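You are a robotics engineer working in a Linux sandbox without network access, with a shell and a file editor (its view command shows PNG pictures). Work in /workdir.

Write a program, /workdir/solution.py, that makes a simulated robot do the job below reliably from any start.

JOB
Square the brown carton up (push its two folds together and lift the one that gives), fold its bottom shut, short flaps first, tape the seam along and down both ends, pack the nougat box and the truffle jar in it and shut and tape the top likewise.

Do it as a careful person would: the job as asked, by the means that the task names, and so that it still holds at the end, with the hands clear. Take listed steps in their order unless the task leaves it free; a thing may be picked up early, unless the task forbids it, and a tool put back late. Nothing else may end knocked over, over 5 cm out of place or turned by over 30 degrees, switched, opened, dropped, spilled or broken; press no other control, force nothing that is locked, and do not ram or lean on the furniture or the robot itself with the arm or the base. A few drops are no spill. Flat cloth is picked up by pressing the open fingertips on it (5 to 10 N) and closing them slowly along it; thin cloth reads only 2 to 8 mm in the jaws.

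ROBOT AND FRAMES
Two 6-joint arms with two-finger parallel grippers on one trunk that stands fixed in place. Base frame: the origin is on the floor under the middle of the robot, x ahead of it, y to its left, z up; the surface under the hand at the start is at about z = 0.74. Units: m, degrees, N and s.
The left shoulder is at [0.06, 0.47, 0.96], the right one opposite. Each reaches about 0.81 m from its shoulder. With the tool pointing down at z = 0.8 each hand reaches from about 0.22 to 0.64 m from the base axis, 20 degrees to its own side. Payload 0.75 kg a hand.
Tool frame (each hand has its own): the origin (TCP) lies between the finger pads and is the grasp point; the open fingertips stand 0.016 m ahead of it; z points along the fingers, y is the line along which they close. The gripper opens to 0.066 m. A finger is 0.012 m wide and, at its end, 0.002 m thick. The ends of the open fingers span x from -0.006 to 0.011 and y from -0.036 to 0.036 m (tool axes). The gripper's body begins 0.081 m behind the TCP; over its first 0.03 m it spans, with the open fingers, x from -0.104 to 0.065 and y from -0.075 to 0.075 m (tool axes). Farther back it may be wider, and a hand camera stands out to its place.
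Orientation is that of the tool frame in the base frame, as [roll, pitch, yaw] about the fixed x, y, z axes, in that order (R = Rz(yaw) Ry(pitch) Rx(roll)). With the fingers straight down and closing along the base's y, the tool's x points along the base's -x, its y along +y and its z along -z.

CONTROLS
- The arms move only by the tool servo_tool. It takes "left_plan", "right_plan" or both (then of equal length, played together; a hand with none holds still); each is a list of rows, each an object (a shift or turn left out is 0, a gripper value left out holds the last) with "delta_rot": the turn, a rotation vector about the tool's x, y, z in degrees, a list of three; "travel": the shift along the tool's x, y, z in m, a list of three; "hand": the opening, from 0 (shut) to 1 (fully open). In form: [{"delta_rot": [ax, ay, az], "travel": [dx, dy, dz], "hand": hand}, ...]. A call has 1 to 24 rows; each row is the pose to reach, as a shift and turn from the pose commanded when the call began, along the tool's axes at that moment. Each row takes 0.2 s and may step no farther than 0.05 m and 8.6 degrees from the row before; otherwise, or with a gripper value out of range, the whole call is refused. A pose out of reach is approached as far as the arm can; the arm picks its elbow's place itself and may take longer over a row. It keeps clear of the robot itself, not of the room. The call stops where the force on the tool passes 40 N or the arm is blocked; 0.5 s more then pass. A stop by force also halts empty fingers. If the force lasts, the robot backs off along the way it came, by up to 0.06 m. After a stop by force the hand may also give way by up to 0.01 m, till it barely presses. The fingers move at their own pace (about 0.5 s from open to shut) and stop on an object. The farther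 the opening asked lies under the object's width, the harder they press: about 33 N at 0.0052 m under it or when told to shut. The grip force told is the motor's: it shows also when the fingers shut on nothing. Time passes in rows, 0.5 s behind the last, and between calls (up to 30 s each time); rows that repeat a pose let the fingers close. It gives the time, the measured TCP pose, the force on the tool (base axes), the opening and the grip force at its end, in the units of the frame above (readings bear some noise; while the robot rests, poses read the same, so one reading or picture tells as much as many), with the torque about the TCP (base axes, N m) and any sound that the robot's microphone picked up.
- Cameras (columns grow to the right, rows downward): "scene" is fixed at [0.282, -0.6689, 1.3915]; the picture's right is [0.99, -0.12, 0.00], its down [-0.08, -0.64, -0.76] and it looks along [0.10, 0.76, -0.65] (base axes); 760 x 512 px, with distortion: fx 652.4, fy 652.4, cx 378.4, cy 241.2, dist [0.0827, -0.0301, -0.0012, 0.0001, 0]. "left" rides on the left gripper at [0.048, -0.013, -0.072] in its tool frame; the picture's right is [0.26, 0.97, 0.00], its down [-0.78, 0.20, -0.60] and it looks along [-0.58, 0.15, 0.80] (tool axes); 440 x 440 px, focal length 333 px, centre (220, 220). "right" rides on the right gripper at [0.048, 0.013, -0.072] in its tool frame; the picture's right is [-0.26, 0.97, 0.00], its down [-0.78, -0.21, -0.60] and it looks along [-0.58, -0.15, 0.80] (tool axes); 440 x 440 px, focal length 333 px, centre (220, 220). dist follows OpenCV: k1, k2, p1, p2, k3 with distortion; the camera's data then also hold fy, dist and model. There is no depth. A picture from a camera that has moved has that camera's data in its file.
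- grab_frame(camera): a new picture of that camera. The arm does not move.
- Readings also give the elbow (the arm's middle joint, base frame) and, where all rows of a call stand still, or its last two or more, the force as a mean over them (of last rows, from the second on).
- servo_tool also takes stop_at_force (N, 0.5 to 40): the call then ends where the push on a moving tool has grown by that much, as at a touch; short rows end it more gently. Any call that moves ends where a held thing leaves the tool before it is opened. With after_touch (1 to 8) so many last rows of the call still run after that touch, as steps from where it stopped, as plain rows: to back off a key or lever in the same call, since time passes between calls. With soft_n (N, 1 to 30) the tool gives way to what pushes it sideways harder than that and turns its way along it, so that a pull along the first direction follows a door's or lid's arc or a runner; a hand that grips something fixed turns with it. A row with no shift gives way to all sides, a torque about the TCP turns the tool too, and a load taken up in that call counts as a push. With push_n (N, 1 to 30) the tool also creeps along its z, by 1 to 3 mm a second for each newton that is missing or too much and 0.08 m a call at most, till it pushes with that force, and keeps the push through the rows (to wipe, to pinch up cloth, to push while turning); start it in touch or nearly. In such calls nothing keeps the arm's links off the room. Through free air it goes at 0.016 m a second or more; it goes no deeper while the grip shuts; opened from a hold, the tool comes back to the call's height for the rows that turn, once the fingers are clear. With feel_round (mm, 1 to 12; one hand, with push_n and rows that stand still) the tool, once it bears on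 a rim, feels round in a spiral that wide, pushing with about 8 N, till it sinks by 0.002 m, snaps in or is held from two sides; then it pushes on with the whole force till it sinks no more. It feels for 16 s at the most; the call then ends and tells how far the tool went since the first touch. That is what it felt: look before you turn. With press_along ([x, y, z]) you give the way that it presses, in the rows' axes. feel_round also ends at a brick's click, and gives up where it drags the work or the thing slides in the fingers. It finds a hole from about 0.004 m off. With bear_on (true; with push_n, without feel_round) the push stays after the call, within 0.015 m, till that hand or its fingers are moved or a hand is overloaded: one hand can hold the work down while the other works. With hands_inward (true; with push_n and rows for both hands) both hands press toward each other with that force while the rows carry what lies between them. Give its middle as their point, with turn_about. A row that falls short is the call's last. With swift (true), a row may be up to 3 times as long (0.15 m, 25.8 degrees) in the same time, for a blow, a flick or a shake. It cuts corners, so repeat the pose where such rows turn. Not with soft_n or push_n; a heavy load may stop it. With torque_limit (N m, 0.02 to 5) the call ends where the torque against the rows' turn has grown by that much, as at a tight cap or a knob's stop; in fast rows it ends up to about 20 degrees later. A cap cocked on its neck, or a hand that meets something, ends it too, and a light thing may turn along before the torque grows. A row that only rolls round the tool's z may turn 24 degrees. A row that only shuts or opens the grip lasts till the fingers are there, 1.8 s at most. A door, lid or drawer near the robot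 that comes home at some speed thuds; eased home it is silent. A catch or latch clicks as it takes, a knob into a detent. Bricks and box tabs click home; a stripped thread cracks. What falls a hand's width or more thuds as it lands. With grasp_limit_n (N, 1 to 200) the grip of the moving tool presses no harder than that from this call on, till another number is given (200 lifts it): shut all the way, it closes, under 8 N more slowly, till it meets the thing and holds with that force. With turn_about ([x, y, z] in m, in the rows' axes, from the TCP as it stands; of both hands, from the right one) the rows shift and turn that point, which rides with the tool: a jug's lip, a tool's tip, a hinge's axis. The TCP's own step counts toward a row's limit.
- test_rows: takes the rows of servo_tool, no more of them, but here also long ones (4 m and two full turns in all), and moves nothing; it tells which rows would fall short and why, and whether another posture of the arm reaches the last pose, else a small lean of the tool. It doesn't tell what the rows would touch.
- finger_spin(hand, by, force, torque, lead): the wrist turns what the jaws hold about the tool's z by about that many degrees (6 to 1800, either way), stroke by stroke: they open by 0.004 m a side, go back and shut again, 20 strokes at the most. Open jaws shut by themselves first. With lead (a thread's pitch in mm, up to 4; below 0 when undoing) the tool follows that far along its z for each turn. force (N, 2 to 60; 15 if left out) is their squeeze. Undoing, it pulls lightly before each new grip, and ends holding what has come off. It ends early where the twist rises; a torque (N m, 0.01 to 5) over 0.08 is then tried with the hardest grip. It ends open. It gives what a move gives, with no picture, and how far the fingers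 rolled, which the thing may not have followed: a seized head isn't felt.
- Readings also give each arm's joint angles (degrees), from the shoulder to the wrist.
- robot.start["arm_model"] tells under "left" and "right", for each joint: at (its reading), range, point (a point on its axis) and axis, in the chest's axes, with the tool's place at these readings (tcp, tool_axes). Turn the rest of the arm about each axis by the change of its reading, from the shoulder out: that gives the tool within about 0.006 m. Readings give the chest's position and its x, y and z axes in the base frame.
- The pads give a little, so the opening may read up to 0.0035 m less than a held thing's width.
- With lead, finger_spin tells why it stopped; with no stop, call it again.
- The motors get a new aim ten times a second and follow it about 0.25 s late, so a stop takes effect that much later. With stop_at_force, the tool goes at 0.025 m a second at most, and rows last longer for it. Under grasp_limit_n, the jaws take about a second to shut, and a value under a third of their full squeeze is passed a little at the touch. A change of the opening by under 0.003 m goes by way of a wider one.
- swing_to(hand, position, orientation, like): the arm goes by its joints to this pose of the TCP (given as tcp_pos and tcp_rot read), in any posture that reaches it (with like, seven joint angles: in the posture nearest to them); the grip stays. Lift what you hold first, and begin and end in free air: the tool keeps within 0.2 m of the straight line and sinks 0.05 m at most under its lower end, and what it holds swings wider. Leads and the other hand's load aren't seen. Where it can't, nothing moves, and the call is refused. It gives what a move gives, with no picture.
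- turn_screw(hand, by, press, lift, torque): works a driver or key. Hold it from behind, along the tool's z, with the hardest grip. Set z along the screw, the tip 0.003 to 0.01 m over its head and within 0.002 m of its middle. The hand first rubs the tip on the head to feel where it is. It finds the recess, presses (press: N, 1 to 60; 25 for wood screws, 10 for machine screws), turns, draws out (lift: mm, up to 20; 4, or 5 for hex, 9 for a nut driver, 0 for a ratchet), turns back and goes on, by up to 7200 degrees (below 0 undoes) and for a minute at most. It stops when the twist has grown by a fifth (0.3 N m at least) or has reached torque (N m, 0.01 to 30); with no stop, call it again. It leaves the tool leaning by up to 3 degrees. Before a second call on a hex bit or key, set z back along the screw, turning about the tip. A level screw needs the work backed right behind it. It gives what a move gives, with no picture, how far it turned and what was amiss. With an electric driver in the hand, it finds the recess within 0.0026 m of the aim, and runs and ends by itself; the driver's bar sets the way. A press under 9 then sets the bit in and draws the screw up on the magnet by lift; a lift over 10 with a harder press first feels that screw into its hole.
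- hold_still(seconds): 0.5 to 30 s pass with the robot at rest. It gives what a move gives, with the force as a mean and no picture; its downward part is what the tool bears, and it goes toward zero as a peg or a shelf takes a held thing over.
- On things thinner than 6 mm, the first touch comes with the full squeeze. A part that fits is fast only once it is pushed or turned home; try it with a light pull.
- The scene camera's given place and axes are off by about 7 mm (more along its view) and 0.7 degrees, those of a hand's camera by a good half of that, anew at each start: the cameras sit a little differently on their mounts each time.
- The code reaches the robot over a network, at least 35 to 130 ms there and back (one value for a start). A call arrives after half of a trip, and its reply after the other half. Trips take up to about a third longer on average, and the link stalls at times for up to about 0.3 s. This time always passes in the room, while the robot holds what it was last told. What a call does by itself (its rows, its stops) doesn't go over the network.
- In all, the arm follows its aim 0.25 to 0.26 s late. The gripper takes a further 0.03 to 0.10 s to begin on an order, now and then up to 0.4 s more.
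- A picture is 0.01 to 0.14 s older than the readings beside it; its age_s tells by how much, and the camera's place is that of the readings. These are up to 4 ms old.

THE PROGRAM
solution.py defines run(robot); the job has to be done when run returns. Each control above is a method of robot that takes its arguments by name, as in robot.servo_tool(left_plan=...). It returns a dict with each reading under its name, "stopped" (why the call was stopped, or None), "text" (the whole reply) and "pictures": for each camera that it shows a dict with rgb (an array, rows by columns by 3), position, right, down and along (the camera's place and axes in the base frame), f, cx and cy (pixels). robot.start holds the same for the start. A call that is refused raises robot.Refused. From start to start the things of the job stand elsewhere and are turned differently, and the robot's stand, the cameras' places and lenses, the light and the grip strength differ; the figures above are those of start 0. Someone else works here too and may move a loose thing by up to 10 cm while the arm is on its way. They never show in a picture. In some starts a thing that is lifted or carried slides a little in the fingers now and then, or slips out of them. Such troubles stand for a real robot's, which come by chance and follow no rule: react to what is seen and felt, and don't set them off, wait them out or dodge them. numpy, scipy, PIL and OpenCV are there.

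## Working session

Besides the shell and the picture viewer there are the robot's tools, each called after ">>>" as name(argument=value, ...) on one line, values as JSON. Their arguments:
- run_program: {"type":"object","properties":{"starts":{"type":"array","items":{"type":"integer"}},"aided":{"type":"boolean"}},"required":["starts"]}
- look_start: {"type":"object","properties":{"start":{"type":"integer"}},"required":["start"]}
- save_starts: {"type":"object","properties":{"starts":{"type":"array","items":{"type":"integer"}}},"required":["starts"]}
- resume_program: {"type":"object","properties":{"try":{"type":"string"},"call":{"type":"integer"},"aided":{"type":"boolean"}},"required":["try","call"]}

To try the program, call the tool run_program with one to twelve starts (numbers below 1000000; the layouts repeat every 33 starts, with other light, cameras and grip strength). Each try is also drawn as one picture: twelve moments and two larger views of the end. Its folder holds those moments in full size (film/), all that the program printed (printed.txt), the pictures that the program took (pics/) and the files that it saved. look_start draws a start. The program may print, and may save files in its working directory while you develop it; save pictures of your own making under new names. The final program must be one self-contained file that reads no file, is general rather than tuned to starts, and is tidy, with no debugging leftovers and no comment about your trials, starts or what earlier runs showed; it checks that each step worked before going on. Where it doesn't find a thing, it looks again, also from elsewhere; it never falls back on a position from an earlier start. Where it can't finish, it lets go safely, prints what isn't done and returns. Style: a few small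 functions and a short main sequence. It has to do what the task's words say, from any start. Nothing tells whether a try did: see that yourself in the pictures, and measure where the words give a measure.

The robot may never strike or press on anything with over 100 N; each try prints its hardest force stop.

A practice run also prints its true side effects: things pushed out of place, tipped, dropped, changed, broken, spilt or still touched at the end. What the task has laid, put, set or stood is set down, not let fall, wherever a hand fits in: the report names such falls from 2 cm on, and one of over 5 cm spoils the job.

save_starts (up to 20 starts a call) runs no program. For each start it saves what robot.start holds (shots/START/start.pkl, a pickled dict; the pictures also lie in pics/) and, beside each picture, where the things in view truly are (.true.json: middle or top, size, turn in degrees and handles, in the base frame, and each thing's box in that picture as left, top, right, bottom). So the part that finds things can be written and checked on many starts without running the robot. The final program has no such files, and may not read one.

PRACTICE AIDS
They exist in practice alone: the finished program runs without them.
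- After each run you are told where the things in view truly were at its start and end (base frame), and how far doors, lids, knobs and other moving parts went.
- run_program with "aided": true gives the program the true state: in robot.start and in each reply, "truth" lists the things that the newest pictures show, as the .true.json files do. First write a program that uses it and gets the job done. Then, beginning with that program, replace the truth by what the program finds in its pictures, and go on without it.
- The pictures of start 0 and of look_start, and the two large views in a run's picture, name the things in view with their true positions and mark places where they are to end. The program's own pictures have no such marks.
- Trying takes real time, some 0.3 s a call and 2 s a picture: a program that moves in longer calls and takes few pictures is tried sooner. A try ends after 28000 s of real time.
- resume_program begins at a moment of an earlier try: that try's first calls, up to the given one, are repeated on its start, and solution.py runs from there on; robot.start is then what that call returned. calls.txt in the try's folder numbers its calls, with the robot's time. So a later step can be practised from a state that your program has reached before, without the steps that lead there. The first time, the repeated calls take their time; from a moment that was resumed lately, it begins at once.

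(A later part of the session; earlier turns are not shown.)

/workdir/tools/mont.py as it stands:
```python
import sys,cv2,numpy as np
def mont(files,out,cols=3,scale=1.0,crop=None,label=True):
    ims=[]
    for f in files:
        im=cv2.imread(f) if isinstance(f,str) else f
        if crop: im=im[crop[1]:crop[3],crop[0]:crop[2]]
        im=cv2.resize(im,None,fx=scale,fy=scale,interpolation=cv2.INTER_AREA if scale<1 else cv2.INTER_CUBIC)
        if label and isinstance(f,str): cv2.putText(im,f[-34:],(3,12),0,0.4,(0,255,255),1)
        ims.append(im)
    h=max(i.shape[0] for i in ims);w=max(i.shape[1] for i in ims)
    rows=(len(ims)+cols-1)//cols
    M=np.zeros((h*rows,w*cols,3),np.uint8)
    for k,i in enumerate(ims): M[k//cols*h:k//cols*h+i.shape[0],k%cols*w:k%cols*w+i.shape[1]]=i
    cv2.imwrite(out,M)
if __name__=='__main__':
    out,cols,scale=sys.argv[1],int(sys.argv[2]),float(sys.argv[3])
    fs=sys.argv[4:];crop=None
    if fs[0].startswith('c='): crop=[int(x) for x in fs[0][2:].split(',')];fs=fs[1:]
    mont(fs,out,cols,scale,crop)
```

```bash
cd /workdir; python3 - <<'E'
import json,glob,pickle,numpy as np
for s in range(36):
    T={}
    for f in glob.glob(f'shots/{s}/pics/*.true.json'):
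        for t in json.load(open(f))['things']: T[t['name']]=t
    d=pickle.load(open(f'shots/{s}/start.pkl','rb'))
    def g(n):
        t=T.get(n)
        if not t: return '-'.ljust(19)
        c=t.get('centre',t.get('top'))
        return f"{c[0]:.2f},{c[1]:+.2f},{t['yaw']:+4.0f}".ljust(19)
    lw=T['brown carton left wall']['pivot'];rw=T['brown carton right wall']['pivot'] if 'brown carton right wall' in T else lw
    a=T['brown carton left wall']['axis']
    sc=d['pictures']['scene']
    print(f'{s:2d}',f"C {(lw[0]+rw[0])/2:.2f},{(lw[1]+rw[1])/2:+.2f},{lw[2]:.3f} {np.degrees(np.arctan2(a[0],-a[1])):+4.0f}",'N',g('nougat box'),'J',g('truffle jar')[:10],'G',g('red tape gun'),'L',g('leaflet'),'sh',d['arm_model']['left']['point'][1][:2],d['chest position'][2],'cam',np.round(sc['position'],2),sc['f'],sc['rgb'].shape[:2],sc.get('model'), [n for n in T if 'brown' not in n and n not in('nougat box','truffle jar','red tape gun','leaflet')],T.get('brown carton inside',{}).get('size'))
E
python3 tools/mont.py view/a.jpg 4 0.55 shots/{12,13,14,15,16,17,18,19,20,21,22,23,24,25,26,27,28,29,30,31}/pics/000_scene.png
```

```text
 0 C 0.36,-0.02,0.749  -84 N 0.36,+0.30, +71     J 0.45,-0.29 G -                   L 0.65,+0.08, -79     sh [0.06, 0.47] 0.9601 cam [ 0.28 -0.67  1.39] 652.4 (512, 760) radial [] [0.188, 0.128]
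 1 C 0.41,-0.14,0.749  -97 N 0.44,+0.23,+145     J 0.29,-0.33 G 0.41,-0.49,  +7     L -                   sh [0.06, 0.47] 0.9599 cam [ 0.22 -0.66  1.43] 693.6 (512, 760) radial [] [0.188, 0.128]
 2 C 0.41,-0.00,0.749  -12 N 0.42,+0.27,+134     J 0.29,-0.32 G 0.44,-0.46,  +6     L 0.77,-0.09, -87     sh [0.06, 0.47] 0.9601 cam [ 0.32 -0.59  1.53] 513.2 (512, 760) radial [] [0.188, 0.128]
 3 C 0.32,+0.13,0.749  -72 N 0.39,+0.36, -78     J 0.40,-0.20 G 0.50,-0.34,  +0     L 0.69,+0.00, -77     sh [0.06, 0.47] 0.9601 cam [-0.5   1.02  1.97] 710.4 (512, 760) radial ['white wine bottle'] [0.188, 0.128]
 4 C 0.32,+0.04,0.749  -66 N 0.37,+0.28,-163     J 0.33,-0.24 G 0.40,-0.41, +17     L 0.70,+0.00, -95     sh [0.06, 0.47] 0.96 cam [0.24 0.68 1.38] 645.0 (512, 760) radial [] [0.188, 0.128]
 5 C 0.40,-0.01,0.749  -56 N 0.52,+0.38, -58     J 0.31,-0.17 G -                   L -                   sh [0.06, 0.47] 0.9601 cam [ 0.19 -0.54  1.4 ] 693.1 (512, 760) radial [] [0.188, 0.128]
 6 C 0.45,+0.04,0.749  -74 N 0.52,+0.32,+102     J 0.36,-0.24 G -                   L -                   sh [0.06, 0.47] 0.9601 cam [ 0.36 -0.47  1.55] 502.0 (512, 760) radial [] [0.188, 0.128]
 7 C 0.46,-0.10,0.749  -90 N 0.43,+0.12,  +6     J 0.40,-0.32 G -                   L -                   sh [0.06, 0.47] 0.9599 cam [ 0.34 -0.7   1.45] 647.2 (512, 760) radial [] [0.188, 0.128]
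 8 C 0.41,+0.00,0.749  -89 N 0.51,+0.23, +47     J 0.46,-0.28 G 0.49,-0.42, +10     L -                   sh [0.06, 0.47] 0.9601 cam [0.09 0.94 1.56] 710.4 (512, 760) radial [] [0.188, 0.128]
 9 C 0.48,-0.04,0.749 -104 N 0.49,+0.26,+167     J 0.35,-0.26 G 0.50,-0.40, +12     L -                   sh [0.06, 0.47] 0.9601 cam [0.35 0.63 1.45] 661.3 (512, 760) radial [] [0.188, 0.128]
10 C 0.46,-0.11,0.749  -59 N 0.58,+0.27,-153     J 0.59,-0.32 G 0.54,-0.49,  +5     L -                   sh [0.06, 0.47] 0.96 cam [0.31 0.68 1.41] 710.4 (512, 760) radial [] [0.188, 0.128]
11 C 0.35,-0.04,0.749  -91 N 0.41,+0.26, -92     J 0.29,-0.26 G 0.41,-0.44,  -5     L -                   sh [0.06, 0.47] 0.96 cam [-0.11 -0.34  1.51] 649.5 (512, 760) radial [] [0.188, 0.128]
12 C 0.44,-0.05,0.749  -93 N 0.36,+0.30, -23     J 0.44,-0.28 G -                   L -                   sh [0.06, 0.47] 0.9598 cam [0.12 1.02 1.58] 710.4 (512, 760) radial [] [0.188, 0.128]
13 C 0.40,-0.12,0.749 -111 N 0.41,+0.18,+118     J 0.32,-0.36 G 0.46,-0.51, -13     L 0.67,-0.05, -92     sh [0.06, 0.47] 0.96 cam [ 0.17 -0.14  1.71] 677.0 (512, 760) radial [] [0.188, 0.128]
14 C 0.46,-0.02,0.749  -90 N 0.46,+0.29,+119     J 0.42,-0.28 G 0.49,-0.42, +10     L -                   sh [0.06, 0.47] 0.9598 cam [0.25 0.72 1.32] 607.6 (512, 760) radial [] [0.188, 0.128]
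15 C 0.48,-0.01,0.749 -114 N 0.52,+0.26,+122     J 0.37,-0.28 G -                   L -                   sh [0.06, 0.47] 0.96 cam [0.38 0.98 1.58] 710.4 (512, 760) radial [] [0.188, 0.128]
16 C 0.43,+0.12,0.749  -95 N 0.47,+0.32, +14     J 0.39,-0.12 G 0.46,-0.30, +23     L -                   sh [0.06, 0.47] 0.96 cam [0.44 0.81 1.42] 690.7 (512, 760) radial [] [0.188, 0.128]
17 C 0.47,-0.11,0.749  -63 N 0.33,+0.17, +11     J 0.37,-0.32 G 0.47,-0.49, +25     L -                   sh [0.06, 0.47] 0.96 cam [ 0.36 -0.7   1.43] 710.4 (512, 760) radial [] [0.188, 0.128]
18 C 0.41,-0.09,0.749 -100 N 0.33,+0.28, +73     J 0.34,-0.29 G 0.56,-0.37, +17     L -                   sh [0.06, 0.47] 0.96 cam [ 0.14 -0.91  1.66] 710.4 (512, 760) radial [] [0.188, 0.128]
19 C 0.47,+0.03,0.749 -102 N 0.47,+0.27,-144     J 0.46,-0.25 G 0.53,-0.41, +19     L 0.76,-0.06, -94     sh [0.06, 0.47] 0.9602 cam [0.32 0.63 1.43] 625.0 (512, 760) radial [] [0.188, 0.128]
20 C 0.37,+0.01,0.749  -71 N 0.55,+0.32,-113     J 0.50,-0.19 G 0.45,-0.31,  +4     L -                   sh [0.06, 0.47] 0.96 cam [0.18 0.72 1.41] 710.4 (512, 760) radial [] [0.188, 0.128]
21 C 0.34,+0.05,0.749  -94 N 0.40,+0.38,-117     J 0.34,-0.23 G 0.42,-0.41, +24     L 0.74,+0.05, -71     sh [0.06, 0.47] 0.9599 cam [-0.    0.39  1.62] 648.8 (512, 760) radial [] [0.188, 0.128]
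22 C 0.46,+0.08,0.749  -71 N 0.41,+0.35, -63     J 0.35,-0.16 G 0.42,-0.29,  +4     L -                   sh [0.06, 0.47] 0.96 cam [0.05 0.75 1.33] 656.2 (512, 760) radial [] [0.188, 0.128]
23 C 0.45,+0.02,0.749  -87 N 0.53,+0.41,-125     J 0.51,-0.18 G 0.54,-0.32,  -8     L -                   sh [0.06, 0.47] 0.9601 cam [-0.14 -0.27  1.39] 710.4 (512, 760) radial [] [0.188, 0.128]
24 C 0.40,+0.14,0.749  -13 N 0.39,+0.42, -79     J 0.37,-0.07 G 0.51,-0.24, +20     L -                   sh [0.06, 0.47] 0.96 cam [0.04 0.78 1.37] 680.4 (512, 760) radial [] [0.188, 0.128]
25 C 0.42,-0.00,0.749  -78 N 0.51,+0.28, +19     J 0.48,-0.21 G 0.49,-0.36,  +3     L -                   sh [0.06, 0.47] 0.9601 cam [ 0.27 -0.65  1.39] 666.0 (512, 760) radial [] [0.188, 0.128]
26 C 0.46,-0.05,0.749  -90 N 0.51,+0.25,-147     J 0.36,-0.26 G 0.49,-0.42, +10     L -                   sh [0.06, 0.47] 0.9601 cam [ 0.35 -0.62  1.44] 576.9 (512, 760) radial [] [0.188, 0.128]
27 C 0.46,-0.02,0.749  -90 N 0.49,+0.18, -26     J 0.42,-0.27 G 0.49,-0.42, +10     L -                   sh [0.06, 0.47] 0.9601 cam [0.28 0.61 1.36] 706.6 (512, 760) radial [] [0.188, 0.128]
28 C 0.41,+0.00,0.749  -90 N 0.41,+0.23, +32     J 0.41,-0.21 G 0.44,-0.37, +10     L -                   sh [0.06, 0.47] 0.9599 cam [ 0.16 -0.46  1.52] 710.4 (512, 760) radial [] [0.188, 0.128]
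29 C 0.32,+0.12,0.749 -109 N 0.36,+0.37, -83     J 0.34,-0.16 G 0.49,-0.33, -10     L 0.63,+0.10, -92     sh [0.06, 0.47] 0.9601 cam [0.07 0.21 1.69] 657.5 (512, 760) radial ['white wine bottle'] [0.188, 0.128]
30 C 0.39,-0.06,0.749 -103 N 0.54,+0.20,-167     J 0.41,-0.28 G -                   L -                   sh [0.06, 0.47] 0.96 cam [ 0.24 -0.68  1.44] 637.0 (512, 760) radial [] [0.188, 0.128]
31 C 0.34,+0.01,0.749   +6 N 0.33,+0.31, -80     J 0.35,-0.15 G 0.49,-0.34, +24     L 0.68,+0.14, -76     sh [0.06, 0.47] 0.96 cam [ 0.36 -0.6   1.33] 681.6 (512, 760) radial [] [0.188, 0.128]
32 C 0.41,+0.03,0.749  -90 N 0.41,+0.23,+177     J 0.39,-0.21 G 0.44,-0.37, +10     L -                   sh [0.06, 0.47] 0.9599 cam [0.12 0.64 1.32] 710.4 (512, 760) radial [] [0.188, 0.128]
33 C 0.36,-0.02,0.749  -84 N 0.36,+0.30, +71     J 0.45,-0.29 G -                   L 0.65,+0.08, -79     sh [0.06, 0.47] 0.9598 cam [ 0.22 -0.64  1.42] 669.5 (512, 760) radial [] [0.188, 0.128]
34 C 0.41,-0.11,0.749  -97 N 0.44,+0.23,+145     J 0.29,-0.33 G 0.41,-0.49,  +7     L 0.72,-0.09, -72     sh [0.06, 0.47] 0.9599 cam [0.01 0.05 2.03] 710.4 (512, 760) radial [] [0.188, 0.128]
35 C 0.41,-0.00,0.749  -12 N 0.42,+0.27,+134     J 0.29,-0.32 G 0.44,-0.46,  +6     L 0.77,-0.09, -87     sh [0.06, 0.47] 0.9601 cam [-0.1   0.54  1.86] 710.4 (512, 760) radial [] [0.188, 0.128]
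```

View /workdir/view/a.jpg

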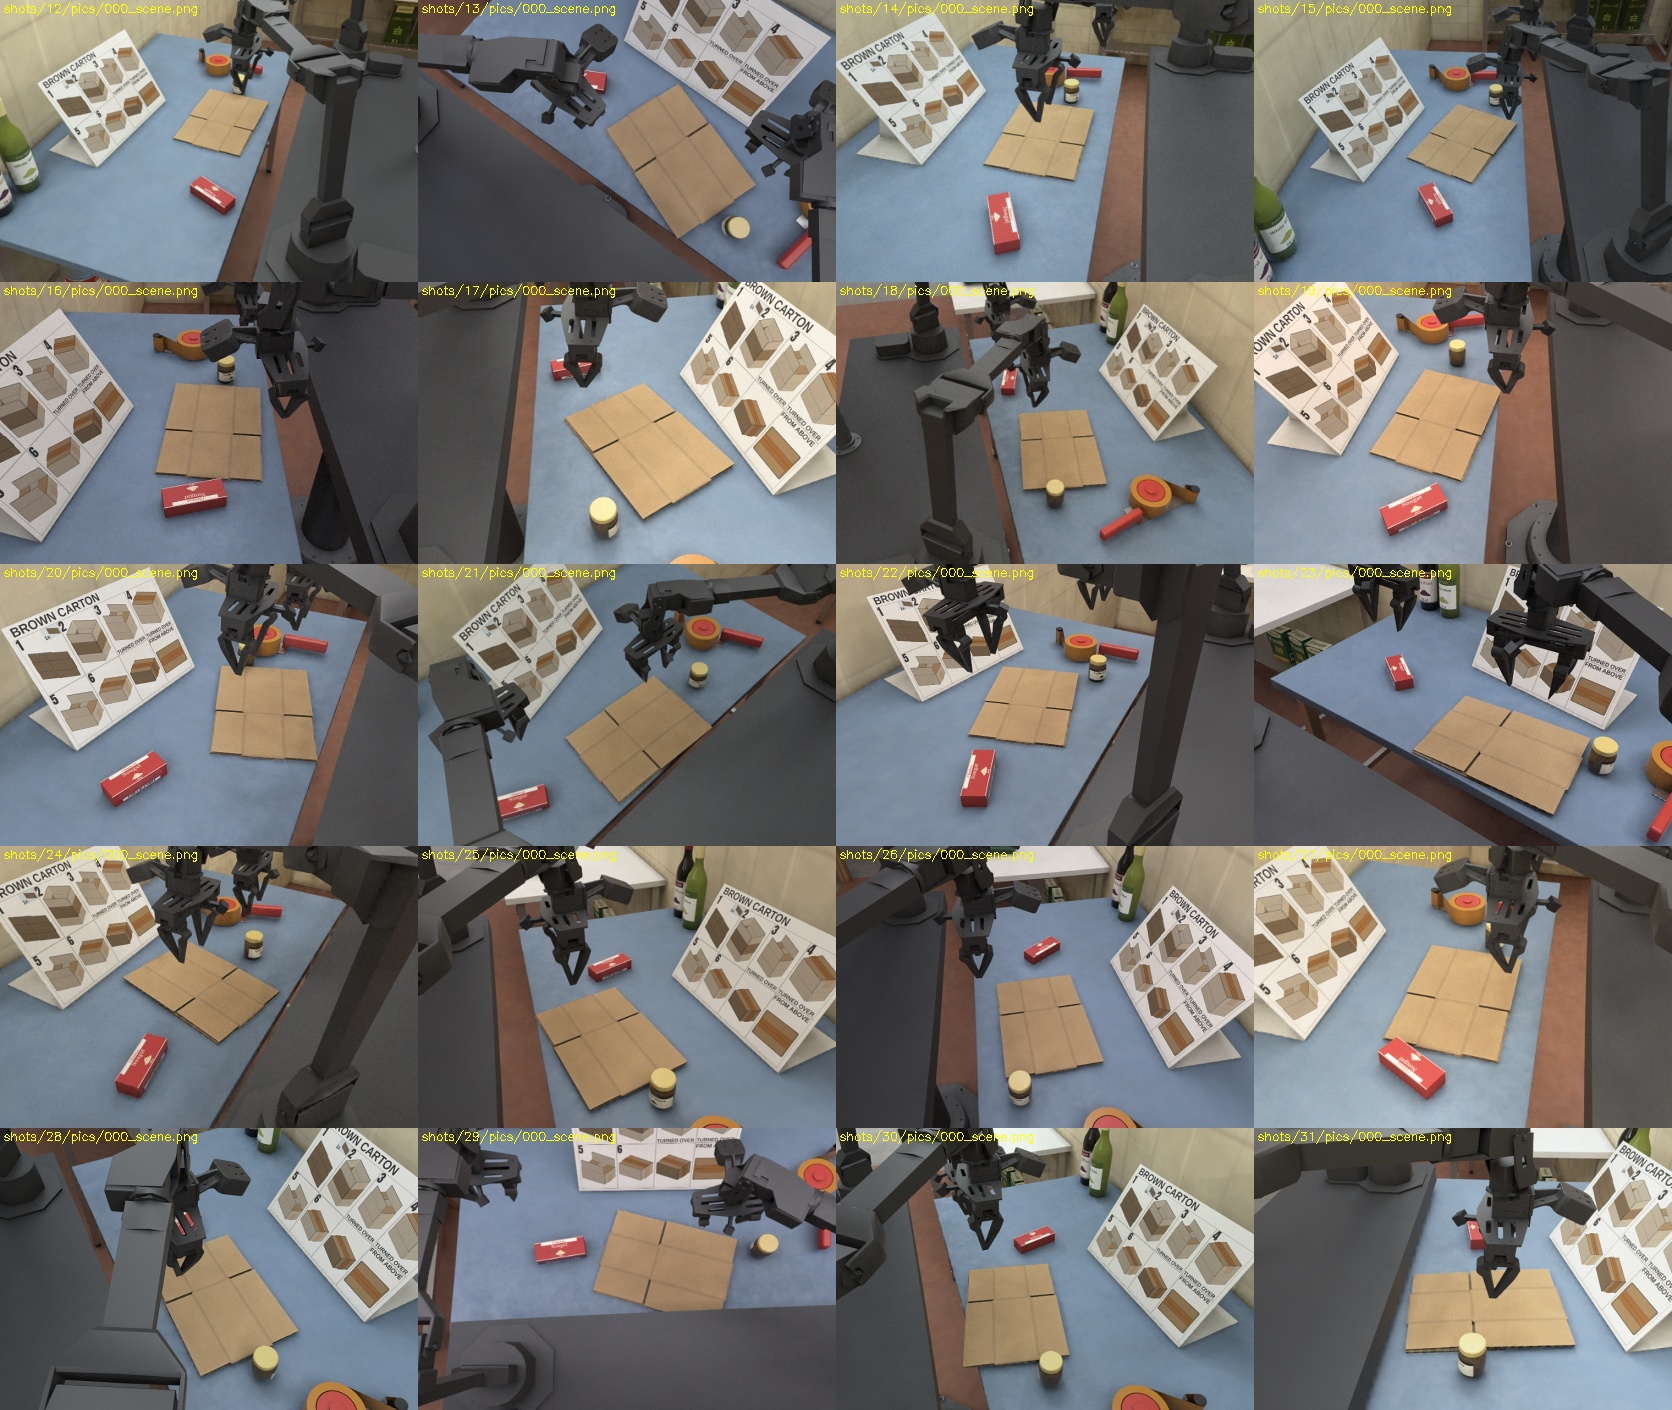

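```bash
cd /workdir; mkdir -p src exp; cat > src/base0.py <<'E'
import numpy as np, cv2, pickle, json
from scipy.spatial.transform import Rotation as Rot
TABLE = 0.74
def unit(v):
    v = np.asarray(v, float); return v / np.linalg.norm(v)
def rot(axis, deg): return Rot.from_rotvec(unit(axis) * np.radians(deg)).as_matrix()
def pose(p, R):
    T = np.eye(4); T[:3, :3] = R; T[:3, 3] = p; return T
def aim(z, x=None, y=None):
    z = unit(z)
    if x is not None:
        y = unit(np.cross(z, x)); x = np.cross(y, z)
    else:
        x = unit(np.cross(y, z)); y = np.cross(z, x)
    return np.column_stack([x, y, z])
def blend(A, B, s):
    w = Rot.from_matrix(A[:3, :3].T @ B[:3, :3]).as_rotvec()
    return pose(A[:3, 3] + s * (B[:3, 3] - A[:3, 3]), A[:3, :3] @ Rot.from_rotvec(s * w).as_matrix())
def apart(A, B):
    return np.linalg.norm(A[:3, 3] - B[:3, 3]), np.degrees(Rot.from_matrix(A[:3, :3].T @ B[:3, :3]).magnitude())
X, Y, Z = np.eye(3)
class Bot:
    def __init__(s, robot):
        s.r = robot; s.last = robot.start; s.log = []
        s.cmd = {h: s.read(h) for h in ('left', 'right')}
        s.n = 0
    def read(s, h):
        return pose(s.last[h + '_tcp_pos'], Rot.from_euler('xyz', s.last[h + '_tcp_rot'], degrees=True).as_matrix())
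    def keep(s, rep, kind):
        s.n += 1
        if 'left_tcp_pos' in rep: s.last = rep
        d = {k: v for k, v in rep.items() if k != 'pictures'}
        d['pictures'] = {c: dict(p) for c, p in rep.get('pictures', {}).items()} if kind == 'grab' else {}
        d['kind'] = kind; d['cmd'] = {h: T.copy() for h, T in s.cmd.items()}; d['n'] = s.n
        s.log.append(d); return rep
    def save(s): pickle.dump(s.log, open('log.pkl', 'wb'))
    def grab(s, cam): return s.keep(s.r.grab_frame(camera=cam), 'grab')
    def swing(s, h, T, like=None):
        kw = {} if like is None else {'like': list(map(float, like))}
        rep = s.r.swing_to(hand=h, position=T[:3, 3].tolist(), orientation=Rot.from_matrix(T[:3, :3]).as_euler('xyz', degrees=True).tolist(), **kw)
        s.cmd[h] = T.copy(); return s.keep(rep, 'swing')
    def move(s, left=None, right=None, v=0.15, w=40, grip=None, **kw):
        paths = {h: ([p] if isinstance(p, np.ndarray) else list(p)) for h, p in (('left', left), ('right', right)) if p is not None}
        grip = grip or {}
        for h in grip: paths.setdefault(h, [s.cmd[h]])
        n = max(map(len, paths.values()))
        for h in paths: paths[h] = [s.cmd[h]] + paths[h] + [paths[h][-1]] * (n - len(paths[h]))
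        cost = [max(1e-3, *[max(apart(p[i], p[i + 1])[0] / (v * .2), apart(p[i], p[i + 1])[1] / (w * .2)) for p in paths.values()]) for i in range(n)]
        cum = np.r_[0, np.cumsum(cost)]; m = int(np.ceil(cum[-1]))
        us = np.interp(np.linspace(0, cum[-1], m + 1)[1:], cum, np.arange(n + 1))
        rows = {h: [blend(p[min(int(u), n - 1)], p[min(int(u), n - 1) + 1], u - min(int(u), n - 1)) for u in us] for h, p in paths.items()}
        for i in range(0, m, 24):
            plan = {}
            for h in rows:
                inv = np.linalg.inv(s.cmd[h]); out = []
                for T in rows[h][i:i + 24]:
                    D = inv @ T
                    r = {'travel': D[:3, 3].tolist(), 'delta_rot': Rot.from_matrix(D[:3, :3]).as_rotvec(degrees=True).tolist()}
                    if h in grip: r['hand'] = grip[h]
                    out.append(r)
                plan[h + '_plan'] = out
            rep = s.r.servo_tool(**plan, **kw)
            for h in rows: s.cmd[h] = rows[h][i:i + 24][-1]
            s.keep(rep, 'move')
            if rep['stopped']:
                print('STOPPED', s.n, rep['stopped'])
                for h in rows: s.cmd[h] = s.read(h)
                break
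        return rep
    def show(s, tag, hands=('left', 'right')):
        for h in hands:
            T = s.read(h); C = s.cmd[h]
            print(f"#{s.n} {tag} {h[0]} p", np.round(T[:3, 3], 4), 'dp', np.round(1000 * (T[:3, 3] - C[:3, 3]), 1), 'dr', np.round(Rot.from_matrix(T[:3, :3] @ C[:3, :3].T).as_rotvec(degrees=True), 1), 'F', s.last[h + '_contact_force'], 'gap', s.last[h + '_finger_gap'])
def things(rep): return {t['name']: t for t in (rep['truth']['things'] if isinstance(rep['truth'], dict) else rep['truth'])}
E
cat > exp/e1.py <<'E'
def run(robot):
    b = Bot(robot)
    try:
        print(type(robot.start['truth']), list(robot.start.keys()))
        T = things(robot.start); g = T['red tape gun']; print(g)
        c = np.array(g['centre']); a = rot(Z, g['yaw'])
        roller = c + a @ [0.14, -0.04, 0]
        cam = np.array([0.048, 0.013, -0.072]); al = unit([-0.58, -0.15, 0.80])
        def view(target, R, d):
            p = target - R @ (cam + d * al)
            r = b.move(right=pose(p, R)); b.show('v', ['right']); print(r['right_joint angles'], list(r['pictures']))
            return b.grab('right')
        r = b.move(right=pose([0.34, -0.35, 1.0], aim(-Z, -X))); print(r['text'])
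        r = view(c, aim([-0.6, 0.15, -0.8], -X), 0.33); print(r['text']); print(r.keys())
        view(roller, aim([-0.5, 0.15, -0.8], -X), 0.2)
        view(roller, aim(-Z, -X), 0.2)
        b.move(right=pose([0.5, -0.35, 0.95], aim(-Z, Y)))
        view(roller, aim(-Z, Y), 0.16)
        view(roller, aim(-Z, [-1, 1, 0]), 0.17)
        b.move(right=pose([0.5, -0.45, 0.95], aim(-Z, -X)))
        view(roller, aim(-Z, -Y), 0.16)
        b.grab('scene')
        print(robot.test_rows(right_plan=[{'travel': [0, 0, -0.3]}, {'travel': [0, 0.6, -0.3]}]))
    finally:
        b.save()
E
cat src/base0.py exp/e1.py > solution.py; python3 -c "import mujoco;print(mujoco.__version__)"
```

```text
3.10.0
```

>>> run_program(starts=[2], aided=true)

```text
start 2: the program ran to its end; ended at 20 s after 17 calls; force stops 0; side effects: none; picture: runs/004_start2/film.png
truly, at the start (base frame, m): brown carton middle [0.373, 0.005, 0.742], turned -12.0 degrees; nougat box middle [0.422, 0.269, 0.757], turned 134.0 degrees; brown carton inside top [0.364, -0.039, 0.813], turned -12.0 degrees; truffle jar middle [0.295, -0.324, 0.776], turned 114.0 degrees; brown carton front bottom flap middle [0.355, -0.08, 0.742], turned to 0.0 degrees (shut 90.0, open 0.0); brown carton left bottom flap middle [0.326, -0.069, 0.748], turned to 0.0 degrees (shut 90.0, open 0.0); brown carton back bottom flap middle [0.492, -0.109, 0.751], turned to 0.0 degrees (shut 90.0, open 0.0); brown carton left wall middle [0.344, 0.011, 0.748], turned to 2.0 degrees (shut 90.0, open 0.0); brown carton back wall middle [0.51, -0.025, 0.751], turned to 178.0 degrees (shut 90.0, open 0.0); brown carton left top flap middle [0.361, 0.092, 0.748], turned to 0.0 degrees (shut 90.0, open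 0.0); brown carton front top flap middle [0.392, 0.089, 0.742], turned to 0.0 degrees (shut 90.0, open 0.0); brown carton back top flap middle [0.528, 0.059, 0.751], turned to 0.0 degrees (shut 90.0, open 0.0); red tape gun middle [0.438, -0.462, 0.769], turned 6.0 degrees; leaflet middle [0.772, -0.094, 0.873], turned -87.0 degrees
truly, at the end (base frame, m): brown carton middle [0.373, 0.005, 0.742], turned -12.0 degrees; nougat box middle [0.422, 0.269, 0.757], turned 134.0 degrees; brown carton inside top [0.364, -0.039, 0.813], turned -12.0 degrees; truffle jar middle [0.295, -0.324, 0.776], turned 114.0 degrees; red tape gun middle [0.438, -0.462, 0.769], turned 6.0 degrees; brown carton left top flap middle [0.361, 0.092, 0.748], turned to 0.0 degrees (shut 90.0, open 0.0); brown carton left wall middle [0.344, 0.011, 0.748], turned to 2.0 degrees (shut 90.0, open 0.0); brown carton front top flap middle [0.392, 0.089, 0.742], turned to 0.0 degrees (shut 90.0, open 0.0); brown carton left bottom flap middle [0.326, -0.069, 0.748], turned to 0.0 degrees (shut 90.0, open 0.0); brown carton front bottom flap middle [0.355, -0.08, 0.742], turned to 0.0 degrees (shut 90.0, open 0.0); brown carton right bottom flap middle [0.522, -0.112, 0.744], turned to -0.0 degrees (shut 90.0, open 0.0); brown carton back top flap middle [0.528, 0.059, 0.751], turned to 0.0 degrees (shut 90.0, open 0.0); brown carton back wall middle [0.51, -0.025, 0.751], turned to 178.0 degrees (shut 90.0, open 0.0); brown carton back bottom flap middle [0.492, -0.109, 0.751], turned to 0.0 degrees (shut 90.0, open 0.0)
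truly, parts that move: brown carton front bottom flap turns from 90 (shut) to 0 (open) degrees: 0 at the start, 0 to 0 on the way, 0 at the end; brown carton left bottom flap turns from 90 (shut) to 0 (open) degrees: 0 at the start, 0 to 0 on the way, 0 at the end; brown carton back bottom flap turns from 90 (shut) to 0 (open) degrees: 0 at the start, 0 to 0 on the way, 0 at the end; brown carton left wall turns from 90 (shut) to 0 (open) degrees: 2 at the start, 2 to 2 on the way, 2 at the end; brown carton back wall turns from 90 (shut) to 0 (open) degrees: 178 at the start, 178 to 178 on the way, 178 at the end; brown carton left top flap turns from 90 (shut) to 0 (open) degrees: 0 at the start, 0 to 0 on the way, 0 at the end; brown carton front top flap turns from 90 (shut) to 0 (open) degrees: 0 at the start, 0 to 0 on the way, 0 at the end; brown carton back top flap turns from 90 (shut) to 0 (open) degrees: 0 at the start, 0 to 0 on the way, 0 at the end
0.13, 0.05, 0.034], 'yaw': 134.0, 'tilt': 0, 'foot_top_z': [0.74, 0.774]}, {'name': 'brown carton inside', 'top': [0.364, -0.039, 0.813], 'size': [0.188, 0.128], 'yaw': -12.0}, {'name': 'truffle jar', 'centre': [0.295, -0.324, 0.776], 'size': [0.052, 0.052, 0.072], 'yaw': 114.0, 'tilt': 0, 'foot_top_z': [0.74, 0.812]}, {'name': 'red tape gun', 'centre': [0.438, -0.462, 0.769], 'size': [0.307, 0.125, 0.058], 'yaw': 6.0, 'tilt': 0, 'foot_top_z': [0.74, 0.798], 'handles': [[0.346, -0.489, 0.769]]}, {'name': 'brown carton left top flap', 'centre': [0.361, 0.092, 0.748], 'handles': [[0.367, 0.118, 0.748]], 'moves': 'turns', 'axis': [-0.98, 0.21, -0.03], 'pivot': [0.354, 0.057, 0.748], 'now': 0.0, 'shut_open': [90.0, 0.0]}, {'name': 'brown carton left wall', 'centre': [0.344, 0.011, 0.748], 'moves': 'turns', 'axis': [-0.21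, -0.98, 0.0], 'pivot': [0.412, -0.004, 0.749], 'now': 2.0, 'shut_open': [90.0, 0.0]}, {'name': 'brown carton front top flap', 'centre': [0.392, 0.089, 0.742], 'handles': [[0.398, 0.116, 0.742]], 'moves': 'turns', 'axis': [0.98, -0.21, 0.0], 'pivot': [0.384, 0.054, 0.742], 'now': 0.0, 'shut_open': [90.0, 0.0]}, {'name': 'brown carton left bottom flap', 'centre': [0.326, -0.069, 0.748], 'handles': [[0.342, -0.101, 0.749]], 'moves': 'turns', 'axis': [0.98, -0.21, 0.03], 'pivot': [0.334, -0.034, 0.748], 'now': 0.0, 'shut_open': [90.0, 0.0]}, {'name': 'brown carton front bottom flap', 'centre': [0.355, -0.08, 0.742], 'handles': [[0.318, -0.099, 0.742]], 'moves': 'turns', 'axis': [-0.98, 0.21, 0.0], 'pivot': [0.363, -0.045, 0.742], 'now': 0.0, 'shut_open': [90.0, 0.0]}, {'name': 'brown carton right bottom flap', 'centre': [0.522, -0.112, 0.744], 'handles': [[0.494, -0.134, 0.743]], 'moves': 'turns', 'axis': [-0.98, 0.21, -0.03], 'pivot': [0.53, -0.077, 0.744], 'now': -0.0, 'shut_open': [90.0, 0.0]}, {'name': 'brown carton back top flap', 'centre': [0.528, 0.059, 0.751], 'handles': [[0.534, 0.086, 0.751]], 'moves': 'turns', 'axis': [-0.98, 0.21, 0.0], 'pivot': [0.521, 0.025, 0.751], 'now': 0.0, 'shut_open': [90.0, 0.0]}, {'name': 'brown carton back wall', 'centre': [0.51, -0.025, 0.751], 'moves': 'turns', 'axis': [-0.21, -0.98, 0.0], 'pivot': [0.608, -0.046, 0.749], 'now': 178.0, 'shut_open': [90.0, 0.0]}, {'name': 'brown carton back bottom flap', 'centre': [0.492, -0.109, 0.751], 'handles': [[0.517, -0.143, 0.751]], 'moves': 'turns', 'axis': [0.98, -0.21, 0.0], 'pivot': [0.499, -0.074, 0.751], 'now': 0.0, 'shut_open': [90.0, 0.0]}], 'pictures': {}}
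```

```bash
cd /workdir; ls runs/004_start2 runs/004_start2/*/; cat runs/004_start2/calls.txt | cut -c1-150 | head -5; cut -c1-420 runs/004_start2/printed.txt | grep -v '^left_\|^chest' | head -70
```

```text
runs/004_start2:
calls.txt
film
film.png
log.pkl
pics
printed.txt
solution.py

runs/004_start2/film/:
00_0s.png
01_0s.png
02_6s.png
03_6s.png
04_13s.png
05_13s.png
06_20s.png
07_20s.png
08_20s.png
09_20s.png
10_20s.png
11_20s.png

runs/004_start2/pics/:
000_left.json
000_left.png
000_right.json
000_right.png
000_scene.json
000_scene.png
003_right.json
003_right.png
006_right.json
006_right.png
008_right.json
008_right.png
012_right.json
012_right.png
014_right.json
014_right.png
018_right.json
018_right.png
019_scene.json
019_scene.png
1 2.0 s servo_tool
2 3.8 s servo_tool
3 3.9 s grab_frame
4 5.7 s servo_tool
5 5.8 s grab_frame
<class 'list'> ['stopped', 'text', 't', 'left_tcp_pos', 'left_tcp_rot', 'left_contact_force', 'left_wrist_torque', 'left_finger_gap', 'left_gripper_force', 'left_joint angles', 'left_elbow', 'right_tcp_pos', 'right_tcp_rot', 'right_contact_force', 'right_wrist_torque', 'right_finger_gap', 'right_gripper_force', 'right_joint angles', 'right_elbow', 'chest position', 'chest axes', 'truth', 'pictures', 'arm_model']
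{'name': 'red tape gun', 'centre': [0.438, -0.462, 0.769], 'size': [0.307, 0.125, 0.058], 'yaw': 6.0, 'tilt': 0, 'foot_top_z': [0.74, 0.798], 'handles': [[0.346, -0.489, 0.769]]}
t: 2.0
right_tcp_pos: [0.3421, -0.3478, 0.9997]
right_tcp_rot: [179.7, 0.1, 179.7]
right_contact_force: [6.1, 3.7, 1.5]
right_wrist_torque: [0.02, -0.23, 0.0]
right_finger_gap: 0.066
right_gripper_force: 0.0
right_joint angles: [23.3, -8.6, 0.0, 111.3, 0.2, 77.1, 23.4]
right_elbow: [0.0731, -0.464, 1.2659]
right joints allow a turn about the tool's z of: [150.0, -190.0]
#2 v r p [ 0.4346 -0.4702  1.0094] dp [-1.9  0.1 -2. ] dr [ 0.7 -0.1 -0.4] F [-10.7, 1.2, -3.0] gap 0.066
[-3.8, 28.4, 0.0, 67.1, 8.3, 121.5, -5.3] []
taken
dict_keys(['stopped', 'text', 'taken', 'truth', 'pictures'])
#4 v r p [ 0.5399 -0.4824  0.909 ] dp [-29.6   8.4  28.1] dr [0.8 0.7 0.1] F [-6.7, 0.3, 0.7] gap 0.066
[-4.5, 59.5, 0.0, 27.9, 9.0, 125.7, -4.8] []
#6 v r p [ 0.4792 -0.465   0.8769] dp [-34.2   5.1  19.8] dr [1.  2.2 0.2] F [10.9, -0.9, -1.5] gap 0.066
[0.2, 21.0, 0.0, 97.4, 1.1, 63.9, -0.5] []
#9 v r p [ 0.5563 -0.4344  0.8535] dp [-36.1   7.9  28.4] dr [0.9 1.3 0.2] F [-10.4, -0.5, 1.1] gap 0.066
[3.7, 36.1, 0.0, 76.3, 1.1, 68.9, 93.1] []
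#11 v r p [ 0.5224 -0.4358  0.8526] dp [-32.    6.7  19.5] dr [ 0.6  1.8 -0.3] F [10.4, -0.2, -2.8] gap 0.066
[3.9, 30.3, 0.0, 86.8, 0.9, 64.7, 48.8] []
#14 v r p [ 0.5354 -0.5213  0.8513] dp [-35.   10.7  26.2] dr [1.  1.5 0. ] F [-9.2, 0.6, 0.6] gap 0.066
[-6.5, 32.8, 0.0, 82.6, 0.8, 66.2, -96.9] []
{'stopped': None, 'text': 'right hand would fall short: row 1, 2 (row 1: joint 5 at its end (1 is at the shoulder); short by 0.033 m and 0.0 degrees; another posture of the arm reaches the last pose)', 'right hand would fall short': 'row 1, 2 (row 1: joint 5 at its end (1 is at the shoulder); short by 0.033 m and 0.0 degrees; another posture of the arm reaches the last pose)', 'truth': [{'name': 'brown carton', 'cent
```

View /workdir/runs/004_start2/film.png

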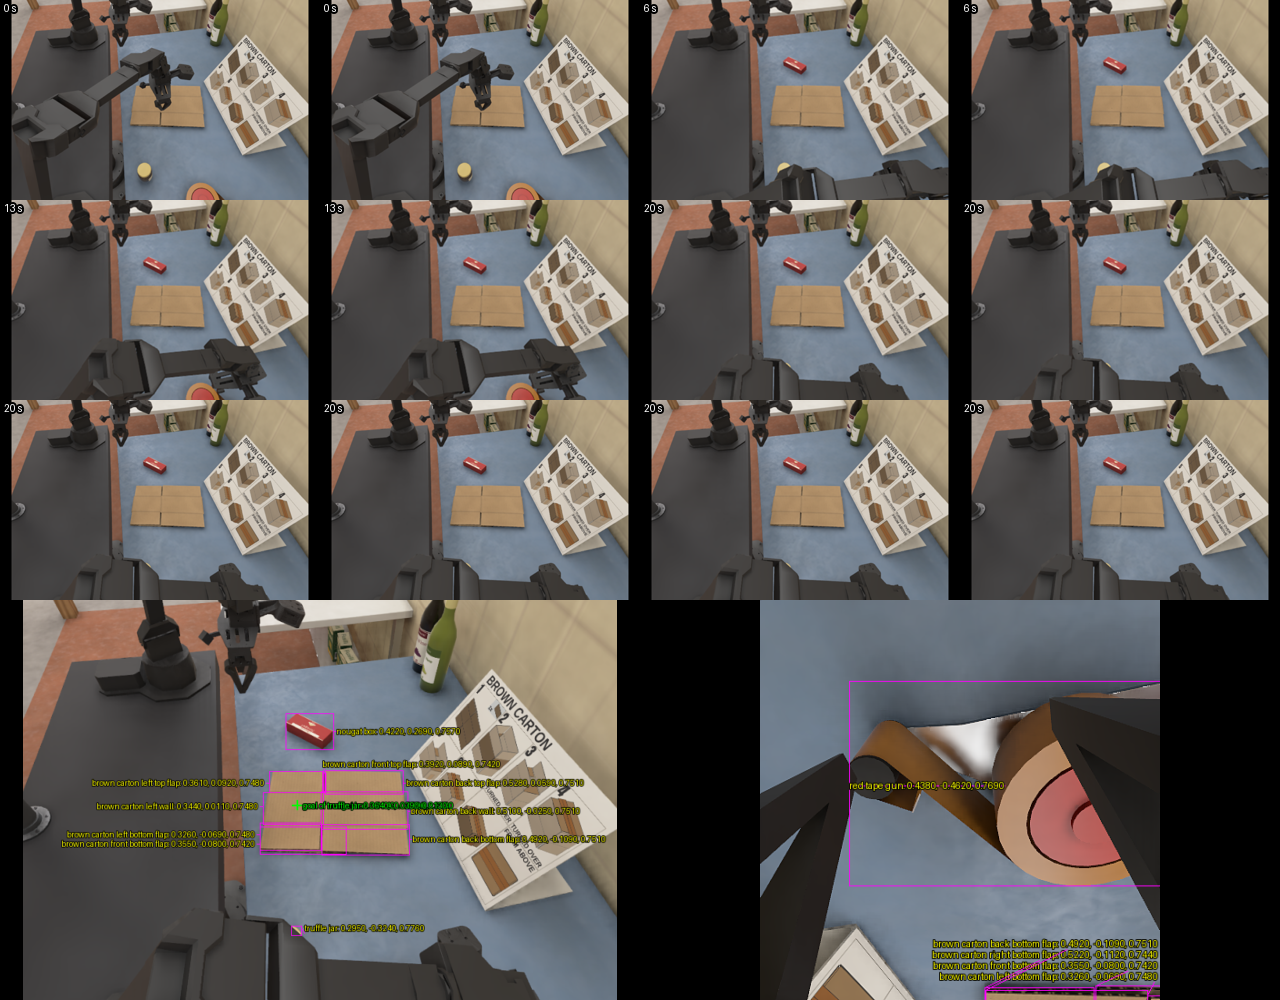

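```bash
cd /workdir; python3 tools/mont.py view/a.jpg 3 1.2 runs/004_start2/pics/0{03,06,08,12,14,18}_right.png
```

```text
(no output)
```

View /workdir/view/a.jpg

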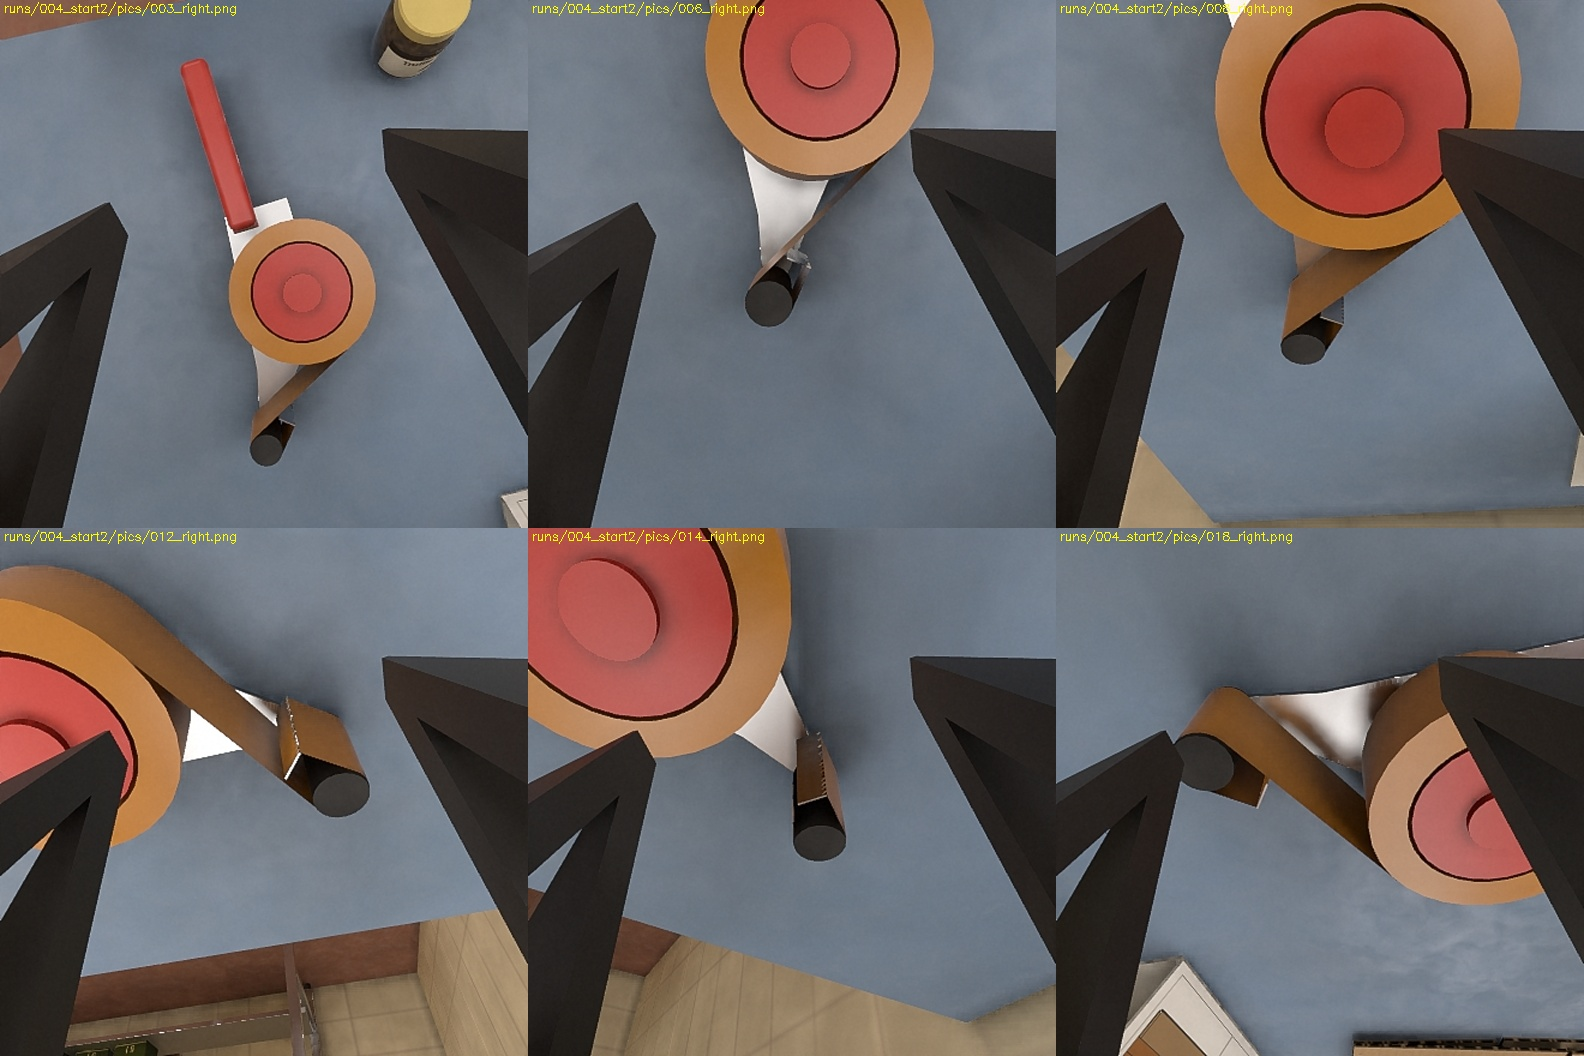

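```bash
cd /workdir; cat > tools/cam.py <<'E'
import numpy as np,cv2
def project(p,P):
    P=np.asarray(P,float)-p['position']
    x=P@p['right'];y=P@p['down'];z=P@p['along'];x=x/z;y=y/z
    if 'dist' in p:
        k1,k2,p1,p2,k3=p['dist'];r=x*x+y*y;k=1+r*(k1+r*(k2+r*k3))
        x,y=x*k+2*p1*x*y+p2*(r+2*x*x),y*k+p1*(r+2*y*y)+2*p2*x*y
    return np.stack([p['f']*x+p['cx'],p.get('fy',p['f'])*y+p['cy']],-1)
def ortho(p,c,yaw,w,h,res):
    u,v=np.meshgrid((np.arange(int(w/res))*res-w/2),(h/2-np.arange(int(h/res))*res))
    a=np.radians(yaw);P=np.stack([c[0]+u*np.cos(a)-v*np.sin(a),c[1]+u*np.sin(a)+v*np.cos(a),np.full_like(u,c[2])],-1)
    m=project(p,P).astype(np.float32)
    return cv2.remap(np.ascontiguousarray(p['rgb'][...,::-1]),m[...,0],m[...,1],cv2.INTER_CUBIC)
def grid(im,res,step=0.01):
    h,w=im.shape[:2];o=im.copy()
    for k in range(-100,100):
        col=(0,255,255) if k%5==0 else (0,160,0)
        x=int(round(w/2+k*step/res));y=int(round(h/2+k*step/res))
        cv2.line(o,(x,0),(x,h),col,1);cv2.line(o,(0,y),(w,y),col,1)
    return cv2.addWeighted(o,0.3,im,0.7,0)
E
python3 - <<'E'
import sys,pickle;sys.path.insert(0,'tools')
from cam import *;from mont import mont
L=pickle.load(open('runs/004_start2/log.pkl','rb'))
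P=[l['pictures']['right'] for l in L if 'right' in l['pictures']]
a=grid(ortho(P[0],[0.438,-0.462,0.794],6,0.36,0.16,0.00025),0.00025)
b=grid(ortho(P[1],[0.438,-0.462,0.794],6,0.36,0.16,0.00025),0.00025)
mont([a,b],'view/a.jpg',1,1)
E
```

```text
(no output)
```

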